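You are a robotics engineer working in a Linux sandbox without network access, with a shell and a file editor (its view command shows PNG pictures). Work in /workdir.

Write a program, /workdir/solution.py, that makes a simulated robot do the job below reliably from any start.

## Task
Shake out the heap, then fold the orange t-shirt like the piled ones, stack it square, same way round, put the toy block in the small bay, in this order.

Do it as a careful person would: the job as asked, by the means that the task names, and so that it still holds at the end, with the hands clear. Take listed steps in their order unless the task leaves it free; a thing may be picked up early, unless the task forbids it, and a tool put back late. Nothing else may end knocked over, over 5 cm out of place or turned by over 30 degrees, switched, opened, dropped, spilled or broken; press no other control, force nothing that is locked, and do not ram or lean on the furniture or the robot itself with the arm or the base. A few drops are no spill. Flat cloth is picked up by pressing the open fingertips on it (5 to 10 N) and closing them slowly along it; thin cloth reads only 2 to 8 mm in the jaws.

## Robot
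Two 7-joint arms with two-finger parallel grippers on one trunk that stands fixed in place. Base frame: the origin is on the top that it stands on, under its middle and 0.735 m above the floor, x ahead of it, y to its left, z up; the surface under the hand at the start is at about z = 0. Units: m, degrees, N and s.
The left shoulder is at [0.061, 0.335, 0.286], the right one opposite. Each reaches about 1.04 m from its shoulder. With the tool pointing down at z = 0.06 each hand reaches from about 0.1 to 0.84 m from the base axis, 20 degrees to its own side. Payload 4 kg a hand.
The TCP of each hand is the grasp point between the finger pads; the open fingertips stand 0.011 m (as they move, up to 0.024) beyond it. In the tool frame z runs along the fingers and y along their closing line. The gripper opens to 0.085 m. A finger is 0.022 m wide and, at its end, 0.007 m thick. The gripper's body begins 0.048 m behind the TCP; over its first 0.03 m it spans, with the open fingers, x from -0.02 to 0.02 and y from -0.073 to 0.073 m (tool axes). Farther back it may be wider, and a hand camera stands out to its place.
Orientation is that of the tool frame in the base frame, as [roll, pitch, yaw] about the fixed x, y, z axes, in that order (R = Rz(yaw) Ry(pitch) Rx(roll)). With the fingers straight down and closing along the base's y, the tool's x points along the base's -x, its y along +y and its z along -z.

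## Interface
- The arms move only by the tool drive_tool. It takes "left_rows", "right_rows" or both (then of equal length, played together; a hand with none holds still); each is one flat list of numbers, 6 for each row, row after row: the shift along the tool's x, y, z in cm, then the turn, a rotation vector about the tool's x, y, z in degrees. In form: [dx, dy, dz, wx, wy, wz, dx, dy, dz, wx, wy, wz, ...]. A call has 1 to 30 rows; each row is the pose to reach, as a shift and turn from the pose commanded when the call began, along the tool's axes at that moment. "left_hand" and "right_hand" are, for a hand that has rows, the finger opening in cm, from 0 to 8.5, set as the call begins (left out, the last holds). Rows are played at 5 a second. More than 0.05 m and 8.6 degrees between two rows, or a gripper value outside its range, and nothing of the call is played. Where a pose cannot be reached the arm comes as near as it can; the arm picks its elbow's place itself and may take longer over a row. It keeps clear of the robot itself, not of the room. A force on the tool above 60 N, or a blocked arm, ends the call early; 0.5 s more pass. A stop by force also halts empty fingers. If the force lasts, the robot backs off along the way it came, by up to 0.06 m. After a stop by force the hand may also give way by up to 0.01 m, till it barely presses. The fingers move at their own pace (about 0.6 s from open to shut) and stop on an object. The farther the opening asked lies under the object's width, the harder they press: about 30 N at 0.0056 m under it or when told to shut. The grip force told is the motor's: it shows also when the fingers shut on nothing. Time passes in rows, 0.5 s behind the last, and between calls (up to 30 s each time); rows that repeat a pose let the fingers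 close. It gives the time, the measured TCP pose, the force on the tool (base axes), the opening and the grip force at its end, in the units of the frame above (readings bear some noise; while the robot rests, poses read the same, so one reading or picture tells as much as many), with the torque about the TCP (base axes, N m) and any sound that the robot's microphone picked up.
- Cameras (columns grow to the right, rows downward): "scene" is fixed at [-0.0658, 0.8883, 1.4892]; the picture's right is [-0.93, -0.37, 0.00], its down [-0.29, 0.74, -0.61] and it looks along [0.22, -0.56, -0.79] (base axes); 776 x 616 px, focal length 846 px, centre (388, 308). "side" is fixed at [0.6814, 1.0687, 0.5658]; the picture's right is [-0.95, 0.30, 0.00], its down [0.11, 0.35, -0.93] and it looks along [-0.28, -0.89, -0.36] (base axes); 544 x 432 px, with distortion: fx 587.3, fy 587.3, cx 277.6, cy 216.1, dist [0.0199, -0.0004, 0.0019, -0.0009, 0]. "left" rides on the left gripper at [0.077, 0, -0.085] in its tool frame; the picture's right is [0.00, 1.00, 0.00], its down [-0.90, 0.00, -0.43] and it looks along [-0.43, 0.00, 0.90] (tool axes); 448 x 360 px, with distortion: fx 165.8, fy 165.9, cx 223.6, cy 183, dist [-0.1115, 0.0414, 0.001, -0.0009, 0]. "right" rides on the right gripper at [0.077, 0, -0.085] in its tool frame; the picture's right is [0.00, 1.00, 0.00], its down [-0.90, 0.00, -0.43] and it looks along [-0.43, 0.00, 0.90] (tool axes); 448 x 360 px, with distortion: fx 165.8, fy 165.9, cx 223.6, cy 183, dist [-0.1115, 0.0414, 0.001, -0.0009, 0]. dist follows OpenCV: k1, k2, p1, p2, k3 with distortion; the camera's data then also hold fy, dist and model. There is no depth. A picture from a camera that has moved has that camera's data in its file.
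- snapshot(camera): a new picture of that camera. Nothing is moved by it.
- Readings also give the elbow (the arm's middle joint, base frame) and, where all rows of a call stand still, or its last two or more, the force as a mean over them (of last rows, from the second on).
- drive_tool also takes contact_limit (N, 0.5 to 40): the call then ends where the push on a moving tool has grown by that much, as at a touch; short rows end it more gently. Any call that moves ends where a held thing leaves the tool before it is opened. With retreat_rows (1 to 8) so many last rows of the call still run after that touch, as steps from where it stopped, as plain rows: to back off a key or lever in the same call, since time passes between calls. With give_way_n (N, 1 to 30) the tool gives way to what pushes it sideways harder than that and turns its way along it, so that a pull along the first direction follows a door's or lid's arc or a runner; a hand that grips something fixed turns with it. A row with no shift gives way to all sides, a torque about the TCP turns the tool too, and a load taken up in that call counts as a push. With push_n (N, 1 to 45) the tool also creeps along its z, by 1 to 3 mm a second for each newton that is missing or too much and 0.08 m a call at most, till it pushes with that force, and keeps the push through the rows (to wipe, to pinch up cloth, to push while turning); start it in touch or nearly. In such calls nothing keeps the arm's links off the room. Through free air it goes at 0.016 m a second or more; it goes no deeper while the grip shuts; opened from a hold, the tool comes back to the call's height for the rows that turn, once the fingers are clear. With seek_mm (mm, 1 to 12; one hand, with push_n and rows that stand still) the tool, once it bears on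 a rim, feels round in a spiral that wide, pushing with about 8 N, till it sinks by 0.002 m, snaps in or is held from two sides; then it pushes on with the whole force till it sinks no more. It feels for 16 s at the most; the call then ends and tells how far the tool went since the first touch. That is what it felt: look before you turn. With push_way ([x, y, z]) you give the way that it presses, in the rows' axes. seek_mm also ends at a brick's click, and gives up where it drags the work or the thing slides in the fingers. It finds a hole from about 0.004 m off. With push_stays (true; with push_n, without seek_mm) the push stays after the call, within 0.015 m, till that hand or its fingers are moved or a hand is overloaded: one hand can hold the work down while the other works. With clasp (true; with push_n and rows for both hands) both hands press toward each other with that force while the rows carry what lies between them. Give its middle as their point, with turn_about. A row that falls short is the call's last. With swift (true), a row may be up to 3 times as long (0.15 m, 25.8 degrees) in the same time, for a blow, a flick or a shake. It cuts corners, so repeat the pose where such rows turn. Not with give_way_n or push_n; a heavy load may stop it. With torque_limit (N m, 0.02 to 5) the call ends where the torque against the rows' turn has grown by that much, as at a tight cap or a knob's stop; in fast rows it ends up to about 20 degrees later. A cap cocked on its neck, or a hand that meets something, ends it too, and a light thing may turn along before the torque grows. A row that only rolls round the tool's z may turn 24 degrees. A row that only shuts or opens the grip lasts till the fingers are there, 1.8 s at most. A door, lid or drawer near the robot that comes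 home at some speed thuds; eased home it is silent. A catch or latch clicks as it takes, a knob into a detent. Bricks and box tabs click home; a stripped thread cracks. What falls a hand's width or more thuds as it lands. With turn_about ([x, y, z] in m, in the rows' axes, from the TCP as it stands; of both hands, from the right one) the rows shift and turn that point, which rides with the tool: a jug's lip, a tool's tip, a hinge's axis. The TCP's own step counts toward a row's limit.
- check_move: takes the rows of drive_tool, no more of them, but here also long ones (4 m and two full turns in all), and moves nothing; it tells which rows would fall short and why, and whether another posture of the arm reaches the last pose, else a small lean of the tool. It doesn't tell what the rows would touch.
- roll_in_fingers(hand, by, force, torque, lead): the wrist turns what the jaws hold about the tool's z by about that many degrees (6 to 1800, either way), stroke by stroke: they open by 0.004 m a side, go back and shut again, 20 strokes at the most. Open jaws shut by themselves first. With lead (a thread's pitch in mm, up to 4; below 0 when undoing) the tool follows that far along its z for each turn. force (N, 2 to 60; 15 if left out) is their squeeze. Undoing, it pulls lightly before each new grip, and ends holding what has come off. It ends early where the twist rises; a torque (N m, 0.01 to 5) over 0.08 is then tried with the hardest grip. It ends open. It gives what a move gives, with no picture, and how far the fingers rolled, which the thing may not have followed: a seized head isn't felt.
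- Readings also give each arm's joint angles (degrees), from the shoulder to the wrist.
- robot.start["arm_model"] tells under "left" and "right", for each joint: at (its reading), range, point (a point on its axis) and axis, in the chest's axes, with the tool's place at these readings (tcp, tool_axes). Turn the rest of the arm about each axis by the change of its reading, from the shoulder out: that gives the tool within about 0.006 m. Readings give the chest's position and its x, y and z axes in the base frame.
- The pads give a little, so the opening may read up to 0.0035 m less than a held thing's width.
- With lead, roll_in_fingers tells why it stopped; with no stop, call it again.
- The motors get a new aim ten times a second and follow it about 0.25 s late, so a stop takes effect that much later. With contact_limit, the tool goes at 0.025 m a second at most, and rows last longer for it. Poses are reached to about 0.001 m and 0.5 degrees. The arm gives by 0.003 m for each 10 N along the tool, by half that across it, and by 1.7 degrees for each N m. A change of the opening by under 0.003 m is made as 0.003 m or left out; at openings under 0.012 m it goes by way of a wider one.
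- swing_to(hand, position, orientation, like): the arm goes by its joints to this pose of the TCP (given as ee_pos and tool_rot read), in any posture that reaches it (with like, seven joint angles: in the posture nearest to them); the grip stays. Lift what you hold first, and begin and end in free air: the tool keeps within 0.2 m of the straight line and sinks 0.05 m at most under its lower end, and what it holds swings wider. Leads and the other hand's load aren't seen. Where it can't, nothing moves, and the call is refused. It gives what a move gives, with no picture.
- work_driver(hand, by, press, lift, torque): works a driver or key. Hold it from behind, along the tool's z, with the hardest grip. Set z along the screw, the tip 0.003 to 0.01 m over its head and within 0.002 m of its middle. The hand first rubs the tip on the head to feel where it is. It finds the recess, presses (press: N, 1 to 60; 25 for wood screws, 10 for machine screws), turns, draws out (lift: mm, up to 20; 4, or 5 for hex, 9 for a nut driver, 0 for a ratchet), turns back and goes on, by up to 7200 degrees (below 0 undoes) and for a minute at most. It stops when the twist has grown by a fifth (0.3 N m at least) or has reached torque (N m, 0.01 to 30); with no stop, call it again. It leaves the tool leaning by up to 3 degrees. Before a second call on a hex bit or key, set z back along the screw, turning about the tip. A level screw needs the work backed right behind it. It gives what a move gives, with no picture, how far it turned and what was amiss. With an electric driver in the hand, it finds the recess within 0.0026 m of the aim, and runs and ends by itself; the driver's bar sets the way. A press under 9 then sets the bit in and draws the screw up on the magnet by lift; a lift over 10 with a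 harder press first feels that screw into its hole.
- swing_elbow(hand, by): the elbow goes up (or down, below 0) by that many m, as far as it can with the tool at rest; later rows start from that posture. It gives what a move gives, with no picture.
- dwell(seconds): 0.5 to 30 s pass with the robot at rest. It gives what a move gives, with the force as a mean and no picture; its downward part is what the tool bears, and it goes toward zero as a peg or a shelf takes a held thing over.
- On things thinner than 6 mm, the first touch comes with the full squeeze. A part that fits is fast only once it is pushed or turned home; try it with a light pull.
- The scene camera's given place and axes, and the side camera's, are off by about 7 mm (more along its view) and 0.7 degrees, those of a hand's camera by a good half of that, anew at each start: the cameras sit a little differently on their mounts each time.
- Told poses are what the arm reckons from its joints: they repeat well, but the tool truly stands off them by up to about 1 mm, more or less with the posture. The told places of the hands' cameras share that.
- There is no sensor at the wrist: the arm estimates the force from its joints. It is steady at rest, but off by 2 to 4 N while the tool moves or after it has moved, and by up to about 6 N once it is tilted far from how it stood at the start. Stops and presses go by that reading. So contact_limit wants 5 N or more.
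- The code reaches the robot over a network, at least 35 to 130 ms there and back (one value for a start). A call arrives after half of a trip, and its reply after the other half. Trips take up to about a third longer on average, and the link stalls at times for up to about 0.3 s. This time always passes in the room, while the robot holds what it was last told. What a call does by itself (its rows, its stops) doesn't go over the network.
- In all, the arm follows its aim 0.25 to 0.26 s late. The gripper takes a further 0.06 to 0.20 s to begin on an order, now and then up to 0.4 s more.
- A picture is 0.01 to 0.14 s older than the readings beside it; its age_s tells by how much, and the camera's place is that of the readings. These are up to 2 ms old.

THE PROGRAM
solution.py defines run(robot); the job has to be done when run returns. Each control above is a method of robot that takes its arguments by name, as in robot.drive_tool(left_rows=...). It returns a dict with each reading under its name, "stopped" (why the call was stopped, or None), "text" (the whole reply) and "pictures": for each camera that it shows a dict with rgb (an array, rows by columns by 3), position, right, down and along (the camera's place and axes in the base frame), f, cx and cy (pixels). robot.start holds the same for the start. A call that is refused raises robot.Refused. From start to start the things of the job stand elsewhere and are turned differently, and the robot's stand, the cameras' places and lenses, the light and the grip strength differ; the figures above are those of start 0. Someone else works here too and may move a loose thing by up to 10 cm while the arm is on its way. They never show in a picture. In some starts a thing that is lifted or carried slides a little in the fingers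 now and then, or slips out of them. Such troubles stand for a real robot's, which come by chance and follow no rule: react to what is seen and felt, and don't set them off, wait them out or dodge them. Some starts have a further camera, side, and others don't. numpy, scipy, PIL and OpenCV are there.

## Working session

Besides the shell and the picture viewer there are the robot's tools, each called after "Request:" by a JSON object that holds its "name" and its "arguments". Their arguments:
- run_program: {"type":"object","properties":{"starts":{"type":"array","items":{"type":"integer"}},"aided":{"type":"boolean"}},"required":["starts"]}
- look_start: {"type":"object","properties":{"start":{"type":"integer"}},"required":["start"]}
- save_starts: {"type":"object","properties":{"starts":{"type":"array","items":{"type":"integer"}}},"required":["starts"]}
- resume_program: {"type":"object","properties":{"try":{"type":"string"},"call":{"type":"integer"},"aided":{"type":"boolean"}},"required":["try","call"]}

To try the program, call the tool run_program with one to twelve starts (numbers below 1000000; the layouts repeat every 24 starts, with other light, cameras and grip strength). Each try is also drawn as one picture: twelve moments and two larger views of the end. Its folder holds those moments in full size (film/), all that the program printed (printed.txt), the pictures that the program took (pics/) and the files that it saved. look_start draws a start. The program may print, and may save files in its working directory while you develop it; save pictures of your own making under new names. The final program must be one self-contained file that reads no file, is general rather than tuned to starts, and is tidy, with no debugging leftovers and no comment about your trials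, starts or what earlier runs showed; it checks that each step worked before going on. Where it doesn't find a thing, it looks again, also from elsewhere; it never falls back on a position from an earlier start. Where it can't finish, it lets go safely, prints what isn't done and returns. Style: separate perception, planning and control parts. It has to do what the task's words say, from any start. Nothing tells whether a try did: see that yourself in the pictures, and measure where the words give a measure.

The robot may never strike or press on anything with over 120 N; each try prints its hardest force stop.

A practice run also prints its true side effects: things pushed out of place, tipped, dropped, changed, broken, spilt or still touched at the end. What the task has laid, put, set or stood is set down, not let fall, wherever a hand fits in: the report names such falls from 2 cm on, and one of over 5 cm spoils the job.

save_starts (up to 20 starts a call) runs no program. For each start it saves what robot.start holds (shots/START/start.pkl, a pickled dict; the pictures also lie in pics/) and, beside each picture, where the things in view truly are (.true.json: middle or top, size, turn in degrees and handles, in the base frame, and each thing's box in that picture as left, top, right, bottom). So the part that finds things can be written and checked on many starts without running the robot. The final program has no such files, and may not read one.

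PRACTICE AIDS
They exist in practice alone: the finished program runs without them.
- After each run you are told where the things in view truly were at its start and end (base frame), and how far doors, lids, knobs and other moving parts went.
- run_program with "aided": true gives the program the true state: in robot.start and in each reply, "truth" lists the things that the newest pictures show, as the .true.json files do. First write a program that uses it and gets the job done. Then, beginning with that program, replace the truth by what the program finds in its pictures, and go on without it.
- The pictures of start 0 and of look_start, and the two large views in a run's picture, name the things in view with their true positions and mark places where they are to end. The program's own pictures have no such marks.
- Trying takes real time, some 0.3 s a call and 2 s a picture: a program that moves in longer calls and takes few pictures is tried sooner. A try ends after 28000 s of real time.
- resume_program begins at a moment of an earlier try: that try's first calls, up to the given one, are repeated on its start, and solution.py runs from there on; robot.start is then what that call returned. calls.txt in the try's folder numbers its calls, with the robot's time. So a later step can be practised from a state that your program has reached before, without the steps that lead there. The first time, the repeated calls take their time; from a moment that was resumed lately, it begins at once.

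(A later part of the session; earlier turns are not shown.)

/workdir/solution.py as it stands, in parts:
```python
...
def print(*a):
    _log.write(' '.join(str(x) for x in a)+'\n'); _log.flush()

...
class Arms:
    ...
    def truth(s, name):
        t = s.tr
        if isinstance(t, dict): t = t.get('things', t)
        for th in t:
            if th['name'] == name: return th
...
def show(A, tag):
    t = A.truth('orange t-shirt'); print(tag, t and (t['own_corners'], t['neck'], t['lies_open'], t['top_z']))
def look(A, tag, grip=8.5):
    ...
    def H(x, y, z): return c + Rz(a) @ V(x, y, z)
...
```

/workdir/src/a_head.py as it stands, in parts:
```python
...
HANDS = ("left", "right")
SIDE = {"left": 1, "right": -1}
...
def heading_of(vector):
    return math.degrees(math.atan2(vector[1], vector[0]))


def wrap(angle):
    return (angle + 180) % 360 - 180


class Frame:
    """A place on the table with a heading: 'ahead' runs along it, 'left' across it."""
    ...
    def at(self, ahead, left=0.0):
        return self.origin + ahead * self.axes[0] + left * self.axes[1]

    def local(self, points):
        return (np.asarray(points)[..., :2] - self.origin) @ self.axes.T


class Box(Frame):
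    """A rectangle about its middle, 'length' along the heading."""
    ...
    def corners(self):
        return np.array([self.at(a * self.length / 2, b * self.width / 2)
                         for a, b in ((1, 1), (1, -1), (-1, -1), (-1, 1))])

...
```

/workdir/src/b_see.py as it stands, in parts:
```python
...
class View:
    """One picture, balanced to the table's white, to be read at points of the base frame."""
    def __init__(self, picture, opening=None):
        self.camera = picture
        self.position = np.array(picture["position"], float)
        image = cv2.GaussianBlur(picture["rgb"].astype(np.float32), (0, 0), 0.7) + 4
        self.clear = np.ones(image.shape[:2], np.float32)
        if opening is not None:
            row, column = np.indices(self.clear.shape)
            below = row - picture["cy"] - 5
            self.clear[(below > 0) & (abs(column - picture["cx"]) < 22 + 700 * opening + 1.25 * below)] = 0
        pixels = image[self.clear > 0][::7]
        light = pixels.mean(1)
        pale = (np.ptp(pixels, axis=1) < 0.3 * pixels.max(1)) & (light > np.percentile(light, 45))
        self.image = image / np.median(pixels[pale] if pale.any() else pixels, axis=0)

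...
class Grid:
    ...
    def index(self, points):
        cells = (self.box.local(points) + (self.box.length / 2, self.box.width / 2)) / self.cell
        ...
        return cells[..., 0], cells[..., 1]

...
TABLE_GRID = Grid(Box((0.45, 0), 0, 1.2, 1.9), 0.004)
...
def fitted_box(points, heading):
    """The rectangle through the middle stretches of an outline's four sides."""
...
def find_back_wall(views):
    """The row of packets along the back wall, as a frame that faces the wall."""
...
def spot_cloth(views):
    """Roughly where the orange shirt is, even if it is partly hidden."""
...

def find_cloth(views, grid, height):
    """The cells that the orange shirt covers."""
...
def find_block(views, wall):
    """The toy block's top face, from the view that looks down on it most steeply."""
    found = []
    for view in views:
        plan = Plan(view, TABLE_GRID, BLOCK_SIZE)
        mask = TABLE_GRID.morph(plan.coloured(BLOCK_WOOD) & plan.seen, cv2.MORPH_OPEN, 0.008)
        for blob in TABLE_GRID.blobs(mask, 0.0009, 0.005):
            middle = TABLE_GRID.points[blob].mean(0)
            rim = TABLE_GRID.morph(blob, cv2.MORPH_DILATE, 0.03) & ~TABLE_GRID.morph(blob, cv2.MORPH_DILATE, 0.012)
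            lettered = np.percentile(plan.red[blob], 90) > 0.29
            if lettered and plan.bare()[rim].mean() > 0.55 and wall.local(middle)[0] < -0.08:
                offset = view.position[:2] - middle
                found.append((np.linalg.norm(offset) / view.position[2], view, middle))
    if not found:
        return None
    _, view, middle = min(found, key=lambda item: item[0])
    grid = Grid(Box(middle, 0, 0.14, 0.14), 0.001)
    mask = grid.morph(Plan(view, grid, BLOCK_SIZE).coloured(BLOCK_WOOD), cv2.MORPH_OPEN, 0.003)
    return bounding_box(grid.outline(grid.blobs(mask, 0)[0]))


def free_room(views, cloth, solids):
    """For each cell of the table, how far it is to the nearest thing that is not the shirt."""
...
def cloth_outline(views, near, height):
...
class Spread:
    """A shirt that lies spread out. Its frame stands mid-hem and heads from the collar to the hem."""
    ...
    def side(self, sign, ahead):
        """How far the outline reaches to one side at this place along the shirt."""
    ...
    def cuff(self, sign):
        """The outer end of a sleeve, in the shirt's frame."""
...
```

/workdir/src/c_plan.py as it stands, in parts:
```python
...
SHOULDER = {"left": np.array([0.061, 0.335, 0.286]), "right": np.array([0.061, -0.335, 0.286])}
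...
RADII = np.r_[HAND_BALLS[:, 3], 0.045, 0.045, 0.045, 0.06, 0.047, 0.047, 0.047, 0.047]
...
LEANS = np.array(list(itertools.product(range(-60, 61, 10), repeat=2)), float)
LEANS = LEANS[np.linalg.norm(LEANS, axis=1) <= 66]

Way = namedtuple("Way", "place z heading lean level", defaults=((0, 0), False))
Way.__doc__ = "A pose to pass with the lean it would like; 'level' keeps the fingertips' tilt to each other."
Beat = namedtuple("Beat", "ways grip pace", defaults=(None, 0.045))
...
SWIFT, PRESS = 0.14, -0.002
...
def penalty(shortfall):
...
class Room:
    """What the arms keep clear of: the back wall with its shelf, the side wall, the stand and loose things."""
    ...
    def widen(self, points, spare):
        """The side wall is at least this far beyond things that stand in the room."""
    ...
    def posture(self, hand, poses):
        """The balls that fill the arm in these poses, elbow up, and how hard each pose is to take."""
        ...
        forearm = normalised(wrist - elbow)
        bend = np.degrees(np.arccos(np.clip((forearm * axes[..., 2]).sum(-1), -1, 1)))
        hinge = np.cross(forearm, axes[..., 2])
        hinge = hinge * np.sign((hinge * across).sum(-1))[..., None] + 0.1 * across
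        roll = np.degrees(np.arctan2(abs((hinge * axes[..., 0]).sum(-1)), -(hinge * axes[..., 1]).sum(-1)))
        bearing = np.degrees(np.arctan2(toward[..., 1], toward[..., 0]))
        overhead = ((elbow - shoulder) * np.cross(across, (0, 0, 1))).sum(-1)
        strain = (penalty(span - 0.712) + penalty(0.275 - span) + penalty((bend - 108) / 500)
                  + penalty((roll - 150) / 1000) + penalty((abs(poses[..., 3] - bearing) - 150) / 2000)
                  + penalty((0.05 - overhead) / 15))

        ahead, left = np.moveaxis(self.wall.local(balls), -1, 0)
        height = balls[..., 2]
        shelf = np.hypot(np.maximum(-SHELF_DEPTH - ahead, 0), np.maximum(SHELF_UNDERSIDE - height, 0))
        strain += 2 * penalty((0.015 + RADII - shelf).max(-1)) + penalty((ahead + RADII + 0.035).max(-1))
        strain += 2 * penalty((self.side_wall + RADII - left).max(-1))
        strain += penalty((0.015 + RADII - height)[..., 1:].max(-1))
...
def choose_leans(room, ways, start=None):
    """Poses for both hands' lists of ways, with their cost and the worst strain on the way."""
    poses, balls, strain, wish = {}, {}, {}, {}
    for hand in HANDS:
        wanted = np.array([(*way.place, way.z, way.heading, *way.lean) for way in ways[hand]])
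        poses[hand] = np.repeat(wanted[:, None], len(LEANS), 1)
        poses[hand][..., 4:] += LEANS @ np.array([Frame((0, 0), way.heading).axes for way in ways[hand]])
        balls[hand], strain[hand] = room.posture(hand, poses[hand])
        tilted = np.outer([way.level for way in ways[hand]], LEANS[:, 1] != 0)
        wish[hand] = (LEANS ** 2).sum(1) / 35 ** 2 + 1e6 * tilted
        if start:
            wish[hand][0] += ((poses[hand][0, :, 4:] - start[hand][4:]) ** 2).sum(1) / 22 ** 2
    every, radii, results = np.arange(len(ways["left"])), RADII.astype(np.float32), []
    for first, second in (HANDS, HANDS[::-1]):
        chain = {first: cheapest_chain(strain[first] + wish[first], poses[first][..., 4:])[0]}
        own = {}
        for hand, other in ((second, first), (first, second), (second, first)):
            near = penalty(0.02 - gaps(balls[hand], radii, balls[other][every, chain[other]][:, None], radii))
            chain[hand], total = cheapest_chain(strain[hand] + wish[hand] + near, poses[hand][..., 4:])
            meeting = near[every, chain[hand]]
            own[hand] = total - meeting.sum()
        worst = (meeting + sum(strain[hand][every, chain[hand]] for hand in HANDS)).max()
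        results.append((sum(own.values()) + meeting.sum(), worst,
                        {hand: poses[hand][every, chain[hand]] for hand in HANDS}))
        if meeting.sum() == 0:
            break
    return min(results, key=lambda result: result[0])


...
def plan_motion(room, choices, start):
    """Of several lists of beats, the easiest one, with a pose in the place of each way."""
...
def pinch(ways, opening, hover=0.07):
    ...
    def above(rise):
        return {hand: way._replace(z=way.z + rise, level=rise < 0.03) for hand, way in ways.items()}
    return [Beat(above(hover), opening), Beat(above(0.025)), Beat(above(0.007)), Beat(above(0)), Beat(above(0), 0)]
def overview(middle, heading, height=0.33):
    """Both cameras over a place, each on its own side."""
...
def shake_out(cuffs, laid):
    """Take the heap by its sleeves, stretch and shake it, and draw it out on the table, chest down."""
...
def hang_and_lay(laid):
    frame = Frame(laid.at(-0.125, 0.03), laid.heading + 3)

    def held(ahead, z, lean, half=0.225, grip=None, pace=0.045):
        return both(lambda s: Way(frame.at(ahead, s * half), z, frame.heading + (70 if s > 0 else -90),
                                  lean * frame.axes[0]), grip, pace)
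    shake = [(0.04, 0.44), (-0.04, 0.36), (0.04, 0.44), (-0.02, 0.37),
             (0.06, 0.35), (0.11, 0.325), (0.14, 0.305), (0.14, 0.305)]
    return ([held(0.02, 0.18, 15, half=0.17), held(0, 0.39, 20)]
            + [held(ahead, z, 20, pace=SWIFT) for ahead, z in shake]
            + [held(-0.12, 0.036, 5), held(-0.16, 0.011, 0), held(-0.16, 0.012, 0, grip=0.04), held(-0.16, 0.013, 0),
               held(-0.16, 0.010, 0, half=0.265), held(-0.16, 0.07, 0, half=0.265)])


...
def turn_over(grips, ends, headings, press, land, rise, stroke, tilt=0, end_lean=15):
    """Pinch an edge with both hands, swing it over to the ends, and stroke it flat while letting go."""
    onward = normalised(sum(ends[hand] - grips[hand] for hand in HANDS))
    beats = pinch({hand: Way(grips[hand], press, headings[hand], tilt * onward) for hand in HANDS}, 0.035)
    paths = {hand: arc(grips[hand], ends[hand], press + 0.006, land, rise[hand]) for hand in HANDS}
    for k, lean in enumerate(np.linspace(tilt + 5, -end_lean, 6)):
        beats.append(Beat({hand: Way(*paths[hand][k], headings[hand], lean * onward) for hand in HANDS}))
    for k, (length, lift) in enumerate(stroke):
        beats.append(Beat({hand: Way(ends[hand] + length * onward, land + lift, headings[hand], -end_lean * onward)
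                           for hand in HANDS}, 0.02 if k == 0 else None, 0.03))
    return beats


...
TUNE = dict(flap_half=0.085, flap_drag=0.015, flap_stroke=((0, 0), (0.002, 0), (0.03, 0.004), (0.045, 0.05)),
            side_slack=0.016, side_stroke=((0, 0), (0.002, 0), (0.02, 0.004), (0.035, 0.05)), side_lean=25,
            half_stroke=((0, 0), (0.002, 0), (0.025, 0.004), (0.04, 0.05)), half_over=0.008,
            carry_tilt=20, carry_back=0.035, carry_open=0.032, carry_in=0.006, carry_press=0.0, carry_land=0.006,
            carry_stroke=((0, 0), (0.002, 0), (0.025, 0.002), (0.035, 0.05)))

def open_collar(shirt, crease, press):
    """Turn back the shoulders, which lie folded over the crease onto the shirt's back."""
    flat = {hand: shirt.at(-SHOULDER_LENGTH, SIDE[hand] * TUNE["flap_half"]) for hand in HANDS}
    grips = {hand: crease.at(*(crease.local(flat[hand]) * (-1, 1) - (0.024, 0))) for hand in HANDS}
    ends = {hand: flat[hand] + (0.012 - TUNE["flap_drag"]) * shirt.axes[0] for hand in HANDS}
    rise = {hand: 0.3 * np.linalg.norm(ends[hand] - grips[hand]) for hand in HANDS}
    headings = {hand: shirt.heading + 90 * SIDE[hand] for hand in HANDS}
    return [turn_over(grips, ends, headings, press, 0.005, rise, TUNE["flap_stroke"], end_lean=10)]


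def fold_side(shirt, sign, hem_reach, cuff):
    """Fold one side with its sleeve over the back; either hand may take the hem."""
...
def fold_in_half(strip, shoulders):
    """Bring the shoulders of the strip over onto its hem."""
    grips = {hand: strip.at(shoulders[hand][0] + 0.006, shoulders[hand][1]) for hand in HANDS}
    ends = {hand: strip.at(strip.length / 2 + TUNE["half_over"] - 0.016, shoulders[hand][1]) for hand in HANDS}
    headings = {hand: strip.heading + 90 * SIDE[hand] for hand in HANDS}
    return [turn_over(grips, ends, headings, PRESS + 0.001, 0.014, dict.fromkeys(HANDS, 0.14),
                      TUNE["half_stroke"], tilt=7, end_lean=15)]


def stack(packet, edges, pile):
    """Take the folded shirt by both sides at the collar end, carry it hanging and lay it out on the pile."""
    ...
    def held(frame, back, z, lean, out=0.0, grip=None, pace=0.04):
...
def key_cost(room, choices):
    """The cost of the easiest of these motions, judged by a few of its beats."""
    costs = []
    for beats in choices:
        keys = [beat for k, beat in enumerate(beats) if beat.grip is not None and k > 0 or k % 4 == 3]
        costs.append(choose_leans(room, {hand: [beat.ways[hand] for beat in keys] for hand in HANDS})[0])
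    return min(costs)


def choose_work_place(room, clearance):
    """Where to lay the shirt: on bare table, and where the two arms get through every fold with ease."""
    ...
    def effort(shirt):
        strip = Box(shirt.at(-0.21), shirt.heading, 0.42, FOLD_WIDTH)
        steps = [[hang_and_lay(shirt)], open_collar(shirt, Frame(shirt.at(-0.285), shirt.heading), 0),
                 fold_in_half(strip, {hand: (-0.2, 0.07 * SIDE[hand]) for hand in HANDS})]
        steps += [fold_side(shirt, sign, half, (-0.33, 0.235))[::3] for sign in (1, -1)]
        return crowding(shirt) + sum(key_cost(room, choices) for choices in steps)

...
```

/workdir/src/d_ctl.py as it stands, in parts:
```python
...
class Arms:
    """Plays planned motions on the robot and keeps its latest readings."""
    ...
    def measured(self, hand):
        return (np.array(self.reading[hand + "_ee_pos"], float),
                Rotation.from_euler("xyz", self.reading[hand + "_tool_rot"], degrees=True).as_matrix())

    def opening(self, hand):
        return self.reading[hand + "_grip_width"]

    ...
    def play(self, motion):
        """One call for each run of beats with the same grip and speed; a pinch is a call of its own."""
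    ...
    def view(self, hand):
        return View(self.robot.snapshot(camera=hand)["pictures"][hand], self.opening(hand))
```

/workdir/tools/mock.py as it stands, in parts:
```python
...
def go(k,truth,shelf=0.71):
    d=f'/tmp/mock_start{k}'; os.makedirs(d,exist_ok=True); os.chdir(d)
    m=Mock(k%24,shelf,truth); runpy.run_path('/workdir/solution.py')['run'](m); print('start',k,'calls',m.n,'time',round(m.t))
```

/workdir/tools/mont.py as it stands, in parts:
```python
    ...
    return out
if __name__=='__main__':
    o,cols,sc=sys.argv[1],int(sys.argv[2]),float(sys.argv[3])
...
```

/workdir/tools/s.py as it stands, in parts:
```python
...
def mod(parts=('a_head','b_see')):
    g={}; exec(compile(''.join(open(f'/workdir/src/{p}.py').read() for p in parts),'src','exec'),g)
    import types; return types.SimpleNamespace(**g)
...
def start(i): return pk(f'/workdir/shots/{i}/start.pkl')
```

```bash
cd /workdir; sed -i 's/laid.heading + 3)/laid.heading + 4)/' src/c_plan.py; cat > exp/job5.py <<'E'

import os, re, pickle, time
_log = open('log.txt', 'w')
def log(*a):
    _log.write(' '.join(str(x) for x in a) + '\n'); _log.flush()
np.set_printoptions(precision=3, suppress=True, linewidth=200)

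class Tap:
    def __init__(s, robot):
        s.r = robot; s.start = robot.start; s.Refused = robot.Refused; s.tag = 'x'; s.truth = {}; s.n = 0; s.note(robot.start)
    def note(s, r):
        t = r.get('truth') or []
        for th in (t.get('things', t) if isinstance(t, dict) else t): s.truth[th['name']] = th
    def snapshot(s, camera):
        r = s.r.snapshot(camera=camera); s.note(r); s.n += 1
        pickle.dump(r['pictures'][camera], open(f'{s.tag}_{camera}.pkl', 'wb')); return r
    def __getattr__(s, name):
        def call(**k):
            t = time.time(); r = getattr(s.r, name)(**k); s.n += 1
            log('   #%d' % s.n, name, len(k.get('left_rows', [])) // 6, {a: b for a, b in k.items() if 'rows' not in a}, 't', r.get('time_s'), 'real %.0f' % (time.time() - t), r.get('stopped'))
            if 'left_ee_pos' in r:
                for h in HANDS: log('     ', h[0], r[h + '_ee_pos'], r[h + '_contact_force'], 'w', r[h + '_grip_width'], r[h + '_gripper_force'], np.round(r[h + '_joint angles']).astype(int))
            extra = [l for l in r['text'].split('\n') if l and not l.startswith(('left_', 'right_', 'time_s', 'chest')) and 'joints allow' not in l]
            if extra: log('      !', extra)
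            return r
        return call

def F(f): return '%s %.1f' % (f.origin, f.heading) + (' %.3f x %.3f' % (f.length, f.width) if hasattr(f, 'length') else '')

def run(robot):
    number = int(re.search(r'start(\d+)', os.getcwd()).group(1))
    robot = Tap(robot); arms = Arms(robot)
    VARY(number // 24 % 12); log('tune', TUNE)
    fixed = [View(p) for n, p in robot.start['pictures'].items() if n not in HANDS]
    first = [View(robot.start['pictures'][h], 0.085) for h in HANDS]
    wall = find_back_wall(first + fixed); room = Room(wall, arms.pose['right'])
    def do(name, choices, peek=False):
        worst, motion = plan_motion(room, choices, arms.pose); log(name, 'strain %.1f' % worst)
        cut = [k for k, b in enumerate(motion) if b.grip and k > 2]
        if peek and cut:
            for grip in arms.play(motion[:cut[-1]]): pass
            robot.tag = name + '_held'; arms.view('left'); arms.view('right'); motion = motion[cut[-1]:]
        for grip in arms.play(motion): pass
    def look(name, middle, heading):
        robot.tag = name; do('look ' + name, [overview(middle, heading)]); v = [arms.view(h) for h in HANDS]
        t = robot.truth.get('orange t-shirt'); log('  truth', t['centre'], t['own_corners'], t['neck'], t['lies_open'], t['top_z'])
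        return v
    spot = spot_cloth(first + fixed); ahead, left = wall.local(spot)
    views = look('heap', wall.at(min(ahead, -0.3), left), wall.heading)
    wall = room.wall = find_back_wall(first + fixed + views); room.side_wall = Room(wall, np.array(robot.start['right_ee_pos'])).side_wall
    heap = find_cloth(views, TABLE_GRID, 0.005)
    t = robot.truth['folded teal t-shirt']; pile = Box(t['centre'], t['yaw'] + 90, 0.205, 0.172)
    tray = Box(pile.at(-0.031), pile.heading, 0.36, 0.25); room.widen(tray.corners(), 0.045)
    block = find_block(first + views + fixed, wall)
    room.things['block'] = [(*block.origin, 0.02, 0.035)]
    solids = [tray, Box(block.origin, 0, 0.05, 0.05), Box((0, 0), 0, 0.14, 0.18)] + [Box(SHOULDER[h], 0, 0.1, 0.1) for h in HANDS]
    t0 = time.time(); laid, cost = choose_work_place(room, free_room(first + views, heap, solids))
    log('wall', F(wall), 'side', room.side_wall, 'block', F(block), 'laid', F(laid), 'cost %.0f' % cost, '%.0fs' % (time.time() - t0))
    sh = robot.truth['orange t-shirt']; H = Frame(sh['centre'], heading_of(np.array(sh['neck']) - sh['centre']))
    do('shake', [shake_out({'left': H.at(-0.074, 0.078), 'right': H.at(0.088, -0.074)}, laid)])
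    s = Spread(cloth_outline(look('s1', laid.at(-0.16), laid.heading), laid.at(-0.2), 0.004), laid.heading)
    log('s1', F(s.frame), 'w %.3f len %.3f' % (s.width, s.length), F(s.top), s.cuff(1), s.cuff(-1))
    do('flap', open_collar(s.frame, s.top, TUNE['flap_press']))
    s = Spread(cloth_outline(look('s2', s.frame.at(-0.21), s.frame.heading), s.frame.at(-0.2), 0.004), s.frame.heading)
    log('s2', F(s.frame), 'w %.3f len %.3f' % (s.width, s.length), F(s.top), s.cuff(1), s.cuff(-1))
    for sign in (1, -1):
        do('side%d' % sign, fold_side(s.frame, sign, s.side(sign, -0.025), s.cuff(sign)), True)
    out = cloth_outline(look('s3', s.frame.at(-0.21), s.frame.heading), s.frame.at(-0.2), 0.008)
    strip = fitted_box(out, s.frame.heading); loc = strip.local(out)
    log('s3', F(strip), 'widths', [round(np.ptp(loc[abs(loc[:, 0] - a) < 0.005, 1]), 3) for a in np.linspace(-0.17, 0.18, 6)])
    sho = {h: (loc[abs(loc[:, 1] - 0.068 * SIDE[h]) < 0.008, 0].min() + 0.003, 0.068 * SIDE[h]) for h in HANDS}; log(sho)
    do('half', fold_in_half(strip, sho), True)
    out = cloth_outline(look('s4', strip.at(0.1), strip.heading), strip.at(0.1), 0.015)
    packet = fitted_box(out, strip.heading); loc = packet.local(out)
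    near = loc[abs(loc[:, 0] - packet.length / 2 + TUNE['carry_back']) < 0.012, 1]
    edges = {1: near.max(), -1: -near.min()}; log('s4', F(packet), edges)
    do('stack', stack(packet, edges, pile), True)
    robot.tag = 's5'; v = pile.axes[1]
    do('look s5', [[Beat({'left': Way(pile.at(0, 0.42), 0.25, pile.heading), 'right': Way(pile.at(-0.02, -0.06), 0.3, pile.heading + 90)})]])
    v = [arms.view('right')]
    t = robot.truth.get('orange t-shirt'); log('  truth', t['centre'], t['own_corners'], t['neck'], t['lies_open'], t['top_z'])
    end = fitted_box(cloth_outline(v, pile.origin, 0.06), pile.heading)
    log('s5', F(end), 'off', pile.local(end.origin), '%.1f' % wrap(end.heading - pile.heading))

def VARY(k):
    TUNE['flap_press'] = 0.006
    TUNE['flap_half'] = (0.085, 0.11)[k % 2]
    TUNE['flap_drag'] = (0.015, 0.035)[k // 2 % 2]
    TUNE['side_lean'] = (25, 40, 10)[k % 3]
    TUNE['side_stroke'] = (((0, 0), (0.002, 0), (0.02, 0.004), (0.035, 0.05)), ((0, 0), (0.002, 0), (0.03, 0.012), (0.04, 0.05)))[k // 3 % 2]
    TUNE['carry_tilt'] = (20, 35)[k // 6]
    TUNE['carry_press'] = (0.0, -0.003)[k % 2]
    TUNE['carry_back'] = (0.03, 0.045)[k // 2 % 2]
E
cat > tools/mock2.py <<'E'
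"""Kinematic stand-in with crude pictures: catches logic errors before a real try."""
from tools.s import *
from scipy.spatial.transform import Rotation as Rot
import runpy
HN=('left','right')
def fr(o,h):
    h=np.radians(h); A=np.array([[np.cos(h),np.sin(h)],[-np.sin(h),np.cos(h)]]); return lambda P: np.array(o[:2])+np.array(P,float)@A
def rect(l,w,c=0): return [(c+l/2,w/2),(c+l/2,-w/2),(c-l/2,-w/2),(c-l/2,w/2)]
def sym(P): return P+[(a,-b) for a,b in P[::-1]]
class Refused(Exception): pass
class Mock:
    Refused=Refused
    def __init__(s,i):
        s.start=start(i); s.T=truth(i); s.start['truth']=list(s.T.values()); s.t=0; s.stage=0; s.held=False; s.i=i
        s.pose={h:(np.array(s.start[h+'_ee_pos']),Rot.from_euler('xyz',s.start[h+'_tool_rot'],degrees=True).as_matrix()) for h in HN}; s.w=dict.fromkeys(HN,0.085)
        S=mod(); s.wall=S.find_back_wall([S.View(p,0.085 if n in HN else None) for n,p in s.start['pictures'].items()])
        sh=s.T['orange t-shirt']; n=np.array(sh['neck'])-sh['centre']
        s.cloth=fr(sh['centre'],np.degrees(np.arctan2(n[1],n[0])))([(.086,-.096),(.129,-.019),(.08,.05),(0,.08),(-.092,.08),(-.09,0),(-.06,-.07)]); s.cz=0.005
        s.block=np.array(s.T['toy block']['centre'][:2]); s.byaw=s.T['toy block']['yaw']; s.rows=0
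    def reply(s):
        r=dict(s.start); r['time_s']=round(s.t,1); r['text']=''; r['stopped']=None
        for h in HN: r[h+'_ee_pos']=s.pose[h][0].round(4); r[h+'_tool_rot']=Rot.from_matrix(s.pose[h][1]).as_euler('xyz',degrees=True); r[h+'_grip_width']=s.w[h]
        return r
    def snapshot(s,camera):
        p=dict(s.start['pictures'][camera])
        if camera in HN:
            t,R=s.pose[camera]; p.update(position=t+R@[.077,0,-.085],right=R@[0,1,0],down=R@[-.9027,0,-.4302],along=R@[-.4302,0,.9027])
            v,u=np.indices((360,448)); K=np.array([[p['f'],0,p['cx']],[0,p['fy'],p['cy']],[0,0,1]])
            xy=cv2.undistortPoints(np.c_[u.ravel(),v.ravel()].astype(float)[:,None],K,np.array(p['dist']))[:,0]
            d=p['along']+xy[:,:1]*p['right']+xy[:,1:]*p['down']; im=np.full((360*448,3),170,np.uint8)
            te=s.T['folded teal t-shirt']; P=fr(te['centre'],te['yaw']+90)
            polys=[(P(rect(.36,.25,-.031)),.018,(120,105,80)),(P(rect(.205,.172)),.04,(45,80,77)),(P(rect(.01,.07,.06)),.047,(38,68,66)),(fr(s.block,s.byaw)(rect(.04,.04)),.04,(160,112,85)),(s.cloth,s.cz,(140,80,43))]
            for k,c in enumerate([(110,45,42),(150,130,60),(50,85,64),(50,72,98)]): polys.append((fr(s.wall.origin,s.wall.heading)(np.array(rect(.05,.06))+(0,.1*k-.15)),.03,c))
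            for poly,z,c in polys:
                k=(z-p['position'][2])/np.minimum(d[:,2],-1e-3); X=p['position'][:2]+k[:,None]*d[:,:2]
                m=np.zeros((1200,2000),np.uint8); cv2.fillPoly(m,[np.rint((poly[:,::-1]+(1,.2))*1000).astype(np.int32)],1)
                I=np.rint((X+(.2,1))*1000).astype(int); ok=(I>=0).all(1)&(I<(1200,2000)).all(1); ok[ok]=m[I[ok,0],I[ok,1]]>0; im[ok]=c
            p['rgb']=im.reshape(360,448,3)
        r=s.reply(); r['pictures']={camera:p}; return r
    def tips(s): return [s.pose[h][0]+.024*s.pose[h][1][:,2] for h in HN]
    def release(s):
        a,b=s.tips(); d=a-b; h=np.degrees(np.arctan2(d[1],d[0]))-90; s.stage+=1
        if s.stage==1:
            s.F=fr(fr((a+b)/2,h)([(.287,-.028)])[0],h-4); s.cloth=s.F(sym([(0,.157),(-.21,.157),(-.25,.235),(-.285,.23)]))
        if s.stage==2: s.cloth=s.F(sym([(0,.157),(-.27,.157),(-.28,.21),(-.33,.24),(-.38,.16),(-.426,.055)]))
        if s.stage==3: s.cloth=s.F([(0,.09),(-.41,.09),(-.426,.05),(-.426,-.055),(-.38,-.16),(-.33,-.24),(-.28,-.21),(-.27,-.157),(0,-.157)])
        if s.stage==4: s.cloth=s.F(sym([(0,.09),(-.405,.09),(-.426,.055)])); s.cz=.008
        if s.stage==5: s.cloth=s.F(sym([(0.015,.055),(0,.09),(-.2,.09)])); s.cz=.015
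        if s.stage==6: s.cloth=fr((a+b)/2,h)(rect(.21,.18,-.07)); s.cz=.06
    def drive_tool(s,left_rows=None,right_rows=None,swift=False,left_hand=None,right_hand=None,**kw):
        rows={h:np.array(r).reshape(-1,6) for h,r in (('left',left_rows),('right',right_rows)) if r is not None}
        g=dict(left=left_hand,right=right_hand)
        if s.held and any(g[h] for h in HN):
            if s.held=='cloth': s.release()
            else: s.block=s.tips()[HN.index(s.held)][:2]
            s.held=False
        for h in HN:
            if g[h] is not None: s.w[h]=max(g[h]/100,0.003)
        for h,t in zip(HN,s.tips()):
            if g[h] is not None and np.linalg.norm(t[:2]-s.block)<0.02 and t[2]<.04 and g[h]<4: s.held=h; s.w[h]=0.039
        if left_hand==0 and right_hand==0: s.held='cloth'
        for h,r in rows.items():
            assert 1<=len(r)<=30; s.rows+=len(r)/2
            r=np.r_[np.zeros((1,6)),r]; k=3 if swift else 1
            assert np.linalg.norm(np.diff(r[:,:3],axis=0),axis=1).max()<5*k,'step'
            q=Rot.from_rotvec(r[:,3:],degrees=True); assert np.degrees((q[:-1].inv()*q[1:]).magnitude()).max()<8.6*k,'turn'
            p,R=s.pose[h]; s.pose[h]=(p+R@r[-1,:3]/100,R@q[-1].as_matrix())
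        s.t+=0.3+0.2*len(r); return s.reply()
    def dwell(s,seconds): s.t+=seconds; return s.reply()
    def swing_elbow(s,**k): return s.reply()
def go(k,path='/workdir/solution.py'):
    d=f'/tmp/mock_start{k}'; os.makedirs(d,exist_ok=True); os.chdir(d)
    m=Mock(k%24); runpy.run_path(path)['run'](m); os.chdir('/workdir'); return m
if __name__=='__main__':
    for k in map(int,sys.argv[1:]):
        t=time.time()
        try: m=go(k); err='t=%.0f'%m.t
        except Exception as e:
            import traceback; err=traceback.format_exc()[-500:]
        L=open(f'/tmp/mock_start{k}/log.txt').read().split('\n')
        print(k,[l[l.index('laid'):] for l in L if l.startswith('wall')],' '.join(l.replace(' strain ',':').replace('look ','L') for l in L if 'strain' in l and float(l.split()[-1])>1),err,'%.0fs'%(time.time()-t),flush=True)
E
cat src/a_head.py src/b_see.py src/c_plan.py src/d_ctl.py exp/job5.py > solution.py; python -m tools.mock2 15; grep -v '^   ' /tmp/mock_start15/log.txt | cut -c1-200
```

```text
15 ['laid [0.749 0.082] 6.0 cost 18 2s']  t=94 6s
tune {'flap_half': 0.085, 'flap_drag': 0.015, 'flap_stroke': ((0, 0), (0.002, 0), (0.03, 0.004), (0.045, 0.05)), 'side_slack': 0.016, 'side_stroke': ((0, 0), (0.002, 0), (0.02, 0.004), (0.035, 0.05)),
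look heap strain 0.0
  truth [0.62, 0.034, 0.032] [[0.542, 0.021, 0.001], [0.613, 0.037, 0.001], [0.679, -0.059, 0.001], [0.557, 0.104, 0.001]] [0.706, 0.02, 0.005] 0.2 0.111
wall [ 0.889 -0.096] -1.5 side -0.4468724638370593 block [0.385 0.359] 15.3 0.041 x 0.052 laid [0.749 0.082] 6.0 cost 18 2s
shake strain 0.9
look s1 strain 0.0
  truth [0.62, 0.034, 0.032] [[0.542, 0.021, 0.001], [0.613, 0.037, 0.001], [0.679, -0.059, 0.001], [0.557, 0.104, 0.001]] [0.706, 0.02, 0.005] 0.2 0.111
s1 [0.75  0.094] 6.3 w 0.311 len 0.282 [0.47  0.063] 6.2 [-0.264  0.234] [-0.265 -0.232]
flap strain 0.0
look s2 strain 0.0
  truth [0.62, 0.034, 0.032] [[0.542, 0.021, 0.001], [0.613, 0.037, 0.001], [0.679, -0.059, 0.001], [0.557, 0.104, 0.001]] [0.706, 0.02, 0.005] 0.2 0.111
s2 [0.749 0.093] 6.1 w 0.311 len 0.421 [0.33  0.048] 5.5 [-0.321  0.237] [-0.322 -0.236]
side1 strain 0.0
side-1 strain 0.0
look s3 strain 0.0
  truth [0.62, 0.034, 0.032] [[0.542, 0.021, 0.001], [0.613, 0.037, 0.001], [0.679, -0.059, 0.001], [0.557, 0.104, 0.001]] [0.706, 0.02, 0.005] 0.2 0.111
s3 [0.539 0.072] 6.1 0.421 x 0.174 widths [np.float64(0.174), np.float64(0.174), np.float64(0.175), np.float64(0.175), np.float64(0.175), np.float64(0.175)]
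{'left': (np.float64(-0.20052814612928527), 0.068), 'right': (np.float64(-0.2036732807987565), -0.068)}
half strain 0.8
look s4 strain 0.0
  truth [0.62, 0.034, 0.032] [[0.542, 0.021, 0.001], [0.613, 0.037, 0.001], [0.679, -0.059, 0.001], [0.557, 0.104, 0.001]] [0.706, 0.02, 0.005] 0.2 0.111
s4 [0.659 0.084] 6.0 0.210 x 0.176 {1: np.float64(0.08845487540863055), -1: np.float64(0.08887846942589642)}
stack strain 0.8
look s5 strain 0.0
  truth [0.62, 0.034, 0.032] [[0.542, 0.021, 0.001], [0.613, 0.037, 0.001], [0.679, -0.059, 0.001], [0.557, 0.104, 0.001]] [0.706, 0.02, 0.005] 0.2 0.111
s5 [ 0.418 -0.359] -0.8 0.209 x 0.178 off [0.005 0.   ] 0.2
```

```bash
cd /workdir; sed -i "s/worst, motion = plan_motion(room, choices, arms.pose); log(name, 'strain %.1f' % worst)/worst, motion = plan_motion(room, choices, arms.pose); log(name, 'strain %.1f' % worst); [log('    ', h[0], ' '.join('%d:%d,%d' % (b.ways[h][3], *np.rint(b.ways[h][4:])) + ('*' if b.grip == 0 else '') for b in motion)) for h in HANDS]/" exp/job5.py; cat src/a_head.py src/b_see.py src/c_plan.py src/d_ctl.py exp/job5.py > solution.py; (python -m tools.mock2 0 1 2 3 4 5 6 7 8 9 10 11 > /tmp/m1 & python -m tools.mock2 12 13 14 15 16 17 18 19 20 21 22 23 > /tmp/m2; wait); cat /tmp/m1 /tmp/m2 | cut -c1-250; grep -A2 -E '^(shake|side-1|half|stack)' /tmp/mock_start15/log.txt | cut -c1-420
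```

```text
0 ['laid [ 0.729 -0.002] -6.0 cost 15 2s']  t=93 6s
1 ['laid [0.732 0.225] 24.0 cost 18 2s'] shake:87.1 half:11.7 t=95 6s
2 ['laid [ 0.689 -0.022] -6.0 cost 23 2s'] half:5.9 stack:1.9 t=96 6s
3 ['laid [0.616 0.361] 42.0 cost 43 3s'] shake:3.4 half:14.1 t=94 6s
4 ['laid [0.742 0.29 ] 30.0 cost 27 3s'] shake:170.4 flap:6.8 half:11.9 t=96 6s
5 ['laid [0.765 0.104] 12.0 cost 26 3s'] shake:87.1 t=94 7s
6 ['laid [ 0.71 -0.02] 0.0 cost 14 3s'] shake:2.5 t=94 7s
7 ['laid [0.592 0.145] 24.0 cost 127 3s'] Lheap:11.1 shake:152.2 Ls1:3.1 flap:1.9 Ls3:1.4 half:16.7 Ls4:8.2 stack:26.7 t=104 7s
8 ['laid [ 0.665 -0.064] -12.0 cost 23 2s'] half:32.2 t=94 6s
9 ['laid [0.71 0.08] 0.0 cost 14 3s'] half:3.6 t=92 7s
10 ['laid [0.67  0.363] 36.0 cost 52 3s'] shake:87.1 flap:8.4 half:23.6 t=97 7s
11 ['laid [0.72  0.165] 18.0 cost 16 3s'] shake:43.9 half:6.6 t=94 7s
12 ['laid [0.72  0.145] 18.0 cost 17 2s'] shake:87.1 half:11.3 t=94 6s
13 ['laid [ 0.73 -0.06] 0.0 cost 18 2s']  t=92 6s
14 ['laid [0.682 0.23 ] 30.0 cost 32 2s'] shake:217.3 half:5.7 t=95 6s
15 ['laid [0.749 0.082] 6.0 cost 18 2s']  t=94 6s
16 ['laid [0.67  0.358] 36.0 cost 57 3s'] Lheap:3.4 shake:87.1 flap:6.2 half:22.9 t=96 6s
17 ['laid [ 0.705 -0.104] -12.0 cost 24 3s'] shake:87.1 half:4.3 t=96 7s
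18 ['laid [0.75 0.08] 0.0 cost 31 3s'] shake:2.6 t=94 7s
19 ['laid [ 0.689 -0.027] -6.0 cost 22 3s'] half:4.8 t=94 7s
20 ['laid [ 0.709 -0.018] 6.0 cost 14 3s'] shake:2.2 half:2.4 t=93 7s
21 ['laid [0.71 0.08] 0.0 cost 14 3s'] half:3.6 t=93 7s
22 ['laid [ 0.7   -0.125] -18.0 cost 17 3s'] shake:1.3 half:25.2 stack:3.7 t=95 7s
23 ['laid [0.562 0.465] 30.0 cost 140 3s'] side1:13.4 half:41.7 t=96 7s
shake strain 0.9
     l 87:-1,-10 87:-2,-13 86:-2,-15 86:-2,-15 86:-2,-15 86:-2,-15 86:-2,-15 86:-2,-15 86:-2,-15* 86:-2,-15 84:3,-9 82:9,-3 80:15,3 80:16,3 80:18,3 80:20,3 80:20,3 80:20,3 80:20,3 80:20,3 80:20,3 80:30,2 80:39,0 80:39,0 80:27,1 80:14,2 80:11,2 80:8,1 80:5,1 80:0,0 80:0,0 80:-8,12 80:-16,23 80:-8,12
     r -56:7,7 -21:22,2 13:19,5 13:19,5 13:19,5 13:19,5 13:19,5 13:19,5 13:19,5* 13:19,5 -17:18,4 -48:16,3 -80:15,3 -80:16,3 -80:28,5 -80:39,7 -80:61,1 -80:51,-1 -80:61,1 -80:49,9 -80:59,10 -80:69,12 -80:69,12 -80:69,12 -80:46,8 -80:33,6 -80:21,4 -80:8,1 -80:5,1 -80:0,0 -80:0,0 -80:0,0 -80:0,0 -80:0,0
--
side-1 strain 0.0
     l 6:19,10 6:20,2 6:20,2 6:20,2 6:20,2 6:20,2* 6:20,-3 6:21,-9 6:22,-15 6:12,-22 6:12,-18 6:13,-24 6:13,-24 6:13,-24 6:13,-24 6:13,-24
     r 6:-1,12 6:-1,10 6:0,0 6:0,0 6:0,0 6:0,0* 6:-1,5 6:0,-1 6:1,-7 6:1,-13 6:3,-29 6:3,-25 6:3,-25 6:3,-25 6:3,-25 6:3,-25
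--
half strain 0.8
     l 96:2,-6 96:4,-4 96:5,-1 96:7,1 96:7,1 96:7,1 96:8,-9 96:8,-9* 96:13,-9 96:9,1 96:7,1 96:4,0 96:1,0 96:-1,0 96:6,1 96:11,-9 96:5,1 96:5,1 96:5,1 96:15,2 96:25,3
     r -83:2,-1 -83:4,-1 -83:5,0 -83:7,1 -83:7,1 -83:7,1 -83:7,1 -83:7,1* -83:12,1 -83:9,1 -83:7,1 -83:4,0 -83:1,0 -83:-1,0 -83:6,1 -83:20,2 -83:15,2 -83:15,2 -83:15,2 -83:14,12 -83:24,13
--
stack strain 0.8
     l 73:11,-14 51:9,-20 28:15,-21 5:13,-29 5:12,-19 5:12,-19 5:12,-19 5:12,-19* 5:19,-18 5:18,-18 5:27,-17 5:36,-16 5:36,-16 5:37,-16 4:37,-17 3:36,-18 2:36,-18 1:35,-19 0:35,-20 -1:35,-21 -1:34,-21 -1:28,-20 -1:22,-20 -1:16,-20 -1:10,-20 -1:4,-20 -1:0,-20 -1:0,-20 -1:0,-20 -1:0,-20 -1:0,-20
     r -61:20,8 -38:25,10 -16:20,11 5:18,22 5:8,21 5:8,21 5:8,21 5:8,21* 5:15,22 5:24,23 5:23,22 5:22,22 5:22,22 5:23,22 4:23,22 3:24,22 2:14,21 1:4,20 0:-5,10 -1:-5,0 -1:4,0 -1:8,0 -1:12,0 -1:16,0 -1:10,0 -1:5,0 -1:0,0 -1:0,0 -1:0,0 -1:0,0 -1:0,-10
```

```bash
cd /workdir; python - <<'E'
s=open('exp/job5.py').read()
s=s.replace("def run(robot):",'''def explain(room, motion):
    g = globals(); real = g['penalty']; out = []
    names = 'far near j6 j7 az j2 shelf back side table fixed'.split()
    for k, b in enumerate(motion):
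        B = {}; row = []
        for h in HANDS:
            got = []; g['penalty'] = lambda x: (got.append(float(np.max(x))), real(x))[1]
            B[h] = room.posture(h, b.ways[h][None])[0][0]; g['penalty'] = real
            row += ['%s.%s %.3f' % (h[0], n, v) for n, v in zip(names, got) if v > 0.006]
        d = np.linalg.norm(B['left'][:, None] - B['right'], axis=2) - RADII[:, None] - RADII
        if d.min() < 0.014: row.append('pair%s %.3f' % (list(map(int, np.unravel_index(d.argmin(), d.shape))), d.min()))
        if row: out.append('%d%s:' % (k, '*' if b.grip == 0 else '') + ' '.join(row))
    if out: log('     ?', ' | '.join(out))

def run(robot):''').replace("log(name, 'strain %.1f' % worst);","log(name, 'strain %.1f' % worst); explain(room, motion);")
open('exp/job5.py','w').write(s)
E
cat src/a_head.py src/b_see.py src/c_plan.py src/d_ctl.py exp/job5.py > solution.py; (python -m tools.mock2 1 4 7 8 > /tmp/m1 & python -m tools.mock2 14 17 23 10 > /tmp/m2; wait); for k in 1 4 7 8 14 17 23 10; do echo == $k; grep -B1 '^     ?' /tmp/mock_start$k/log.txt | grep -v '^--' | cut -c1-330; done
```

```text
== 1
shake strain 87.1
     ? 14:r.shelf 0.011 | 15:r.shelf 0.033 | 17:r.shelf 0.033 | 19:r.shelf 0.008
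half strain 11.7
     ? 4:l.j7 0.017 | 5:l.near 0.006 | 6:l.near 0.007 | 7*:l.near 0.007
== 4
shake strain 170.4
     ? 16:r.shelf 0.017 | 17:r.shelf 0.046 | 19:r.shelf 0.046 | 21:r.shelf 0.016 | 23:r.back 0.007 | 24:r.back 0.007
flap strain 6.8
     ? 3:r.far 0.013 | 4:r.far 0.012 | 5:r.far 0.011 | 6*:r.far 0.011
half strain 11.9
     ? 4:l.j7 0.017
== 7
look heap strain 11.1
     ? 7:l.j2 0.016
shake strain 152.2
     ? 0:l.j2 0.010 | 1:l.j2 0.007 | 2:l.az 0.015 l.j2 0.006 | 3:l.az 0.012 | 4:l.az 0.013 | 5:l.near 0.009 l.az 0.006 | 6:l.shelf 0.011 | 7:l.j7 0.010 l.shelf 0.008 | 8:l.j7 0.010 l.shelf 0.007 | 9*:l.j7 0.010 l.shelf 0.007 | 10:l.near 0.007 l.az 0.006 | 11:l.az 0.009 | 13:l.az 0.007 | 15:l.az 0.008 | 16:l.j7 0.007 l.az 0.009 |
look s1 strain 3.1
     ? 3:l.j7 0.006
flap strain 1.9
     ? 0:l.j7 0.007
half strain 16.7
     ? 4:l.j7 0.009 l.az 0.019 | 5:l.az 0.019 | 6:l.az 0.019 | 7*:l.az 0.019
look s4 strain 8.2
     ? 3:l.az 0.014
stack strain 26.7
     ? 4:l.near 0.026 | 5:l.near 0.018 | 6:l.near 0.015 | 7*:l.near 0.015
== 8
half strain 32.2
     ? 4:r.j7 0.028 r.az 0.006 | 5:r.j7 0.016 r.az 0.006 | 6:r.az 0.006 | 7*:r.az 0.006
== 14
shake strain 217.3
     ? 16:r.shelf 0.017 | 17:r.shelf 0.052 | 19:r.shelf 0.052 | 21:r.shelf 0.016 | 23:r.back 0.017 | 24:r.back 0.017
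half strain 5.7
     ? 4:l.az 0.011 | 5:l.az 0.011 | 6:l.az 0.011 | 7*:l.az 0.011
== 17
shake strain 87.1
     ? 18:l.shelf 0.033 | 20:l.shelf 0.033
half strain 4.3
     ? 4:r.j7 0.010
== 23
side1 strain 13.4
     ? 5:r.far 0.014 | 6:r.far 0.017 | 7:r.far 0.018 | 8*:r.far 0.018
half strain 41.7
     ? 4:l.j7 0.022 l.az 0.009 r.j7 0.012 pair[7, 3] 0.004 | 5:l.j7 0.020 l.az 0.009 r.j7 0.016 pair[7, 3] 0.004 | 6:l.j7 0.019 l.az 0.009 r.j7 0.018 pair[7, 3] 0.004 | 7*:l.j7 0.019 l.az 0.009 r.j7 0.018 pair[7, 3] 0.004
== 10
shake strain 87.1
     ? 15:r.shelf 0.007 | 16:r.shelf 0.033 | 18:r.shelf 0.033
flap strain 8.4
     ? 3:r.far 0.015 | 4:r.far 0.014 | 5:r.far 0.014 | 6*:r.far 0.014
half strain 23.6
     ? 4:l.j7 0.023 l.az 0.008 | 5:l.near 0.007 l.j7 0.016 l.az 0.008 | 6:l.near 0.009 l.j7 0.012 l.az 0.008 | 7*:l.near 0.009 l.j7 0.012 l.az 0.008
```

```bash
cd /workdir; python - <<'E'
s=open('src/c_plan.py').read()
def rep(a,b):
    global s
    assert s.count(a)==1,(a,s.count(a)); s=s.replace(a,b)
rep('defaults=((0, 0), False))','defaults=((0, 0), 0))')
rep("'level' keeps the fingertips' tilt to each other.","'level' is how much the fingertips' tilt to each other matters.")
rep('''        tilted = np.outer([way.level for way in ways[hand]], LEANS[:, 1] != 0)
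        wish[hand] = (LEANS ** 2).sum(1) / 35 ** 2 + 1e6 * tilted
''','''        wish[hand] = (LEANS ** 2).sum(1) / 35 ** 2 + np.outer([way.level for way in ways[hand]], (LEANS[:, 1] / 10) ** 2)
''')
rep("level=rise < 0.03)","level=40 if rise < 0.02 else 0)")
rep("penalty((roll - 150) / 1000) + penalty((abs(poses[..., 3] - bearing) - 150) / 2000)","penalty((roll - 155) / 700) + penalty((abs(poses[..., 3] - bearing) - 155) / 1500)")
rep('''    shake = [(0.04, 0.44), (-0.04, 0.36), (0.04, 0.44), (-0.02, 0.37),
             (0.06, 0.35), (0.11, 0.325), (0.14, 0.305), (0.14, 0.305)]
    return ([held(0.02, 0.18, 15, half=0.17), held(0, 0.39, 20)]''','''    shake = [(-0.03, 0.43), (-0.1, 0.35), (-0.03, 0.43), (-0.08, 0.36), (0.0, 0.35),
             (0.06, 0.335), (0.11, 0.32), (0.14, 0.305), (0.14, 0.305)]
    return ([held(0.0, 0.18, 15, half=0.17), held(-0.07, 0.38, 15)]''')
rep('''        beats.append(Beat({hand: Way(ends[hand] + length * onward, land + lift, headings[hand], -end_lean * onward)
                           for hand in HANDS}, 0.02 if k == 0 else None, 0.03))''','''        beats.append(Beat({hand: Way(ends[hand] + length * onward, land + lift, headings[hand], -end_lean * onward,
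                                     level=0.5 if lift < 0.02 else 0) for hand in HANDS}, 0.02 if k == 0 else None, 0.03))''')
rep('''    headings = {hand: shirt.heading + 90 * SIDE[hand] for hand in HANDS}
    return [turn_over(grips, ends, headings, press, 0.005, rise, TUNE["flap_stroke"], end_lean=10)]''','''    return [turn_over(grips, ends, headings, press, 0.005, rise, TUNE["flap_stroke"], end_lean=10)
            for headings in crosswise(shirt.heading)]''')
rep('''    headings = {hand: strip.heading + 90 * SIDE[hand] for hand in HANDS}
    return [turn_over(grips, ends, headings, PRESS + 0.001, 0.014, dict.fromkeys(HANDS, 0.14),
                      TUNE["half_stroke"], tilt=7, end_lean=15)]''','''    return [turn_over(grips, ends, headings, PRESS + 0.001, 0.014, dict.fromkeys(HANDS, 0.14),
                      TUNE["half_stroke"], tilt=7, end_lean=15) for headings in crosswise(strip.heading)]''')
rep('''def open_collar(''','''def crosswise(heading):
    """The hands' headings with which their fingers close along a heading."""
    return [{"left": heading + left, "right": heading + right} for left, right in ((90, -90), (-90, -90), (90, 90))]


def open_collar(''')
rep("keys = [beat for k, beat in enumerate(beats) if beat.grip is not None and k > 0 or k % 4 == 3]","keys = [beat for k, beat in enumerate(beats) if k > 0 and (beat.grip is not None or k % 2 == 0)]")
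rep("for sign in (1, -1)]\n        return crowding","for sign in (1, -1)]\n        return crowding")
open('src/c_plan.py','w').write(s)
E
cat src/a_head.py src/b_see.py src/c_plan.py src/d_ctl.py exp/job5.py > solution.py; (python -m tools.mock2 0 1 2 3 4 5 6 7 8 9 10 11 > /tmp/m1 & python -m tools.mock2 12 13 14 15 16 17 18 19 20 21 22 23 > /tmp/m2; wait); cat /tmp/m1 /tmp/m2 | cut -c1-250
```

```text
0 ['laid [0.632 0.125] 24.0 cost 28 7s'] half:2.0 t=111 11s
1 ['laid [0.64  0.185] 18.0 cost 30 6s'] half:1.2 t=111 11s
2 ['laid [0.57  0.123] 36.0 cost 32 6s'] shake:1.1 t=114 11s
3 ['laid [0.616 0.336] 42.0 cost 52 7s']  t=112 11s
4 ['laid [0.649 0.098] -6.0 cost 65 7s'] shake:22.2 side1:9.1 half:3.1 t=114 11s
5 ['laid [0.642 0.23 ] 30.0 cost 37 7s'] half:3.2 t=111 11s
6 ['laid [0.602 0.105] 30.0 cost 24 6s'] stack:1.5 t=111 11s
7 ['laid [0.542 0.125] 30.0 cost 126 7s'] Lheap:11.3 shake:12.6 half:24.7 Ls4:2.1 stack:7.7 t=119 11s
8 ['laid [0.602 0.165] 30.0 cost 31 6s']  t=113 11s
9 ['laid [ 0.562 -0.045] -30.0 cost 26 6s']  t=115 11s
10 ['laid [0.561 0.371] 48.0 cost 63 7s'] shake:2.0 t=111 12s
11 ['laid [ 0.602 -0.045] -30.0 cost 28 7s']  t=112 11s
12 ['laid [ 0.602 -0.065] -30.0 cost 27 7s']  t=113 11s
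13 ['laid [0.57  0.083] 36.0 cost 22 6s']  t=110 11s
14 ['laid [0.562 0.225] 30.0 cost 41 7s'] shake:1.6 t=114 11s
15 ['laid [ 0.652 -0.065] -24.0 cost 28 7s'] half:5.7 t=111 11s
16 ['laid [0.67  0.358] 36.0 cost 79 7s'] Lheap:3.2 flap:5.0 half:1.1 t=115 11s
17 ['laid [0.55  0.048] 36.0 cost 30 6s']  t=114 11s
18 ['laid [0.63  0.223] 36.0 cost 39 6s']  t=112 11s
19 ['laid [0.57  0.163] 36.0 cost 33 7s'] shake:1.4 t=112 11s
20 ['laid [0.59  0.108] 36.0 cost 20 7s']  t=112 11s
21 ['laid [0.71 0.08] 0.0 cost 29 6s'] half:1.7 t=95 11s
22 ['laid [0.602 0.1  ] 30.0 cost 26 7s'] stack:12.3 t=112 11s
23 ['laid [0.582 0.49 ] 30.0 cost 166 7s'] side1:57.8 half:10.0 t=110 11s
```

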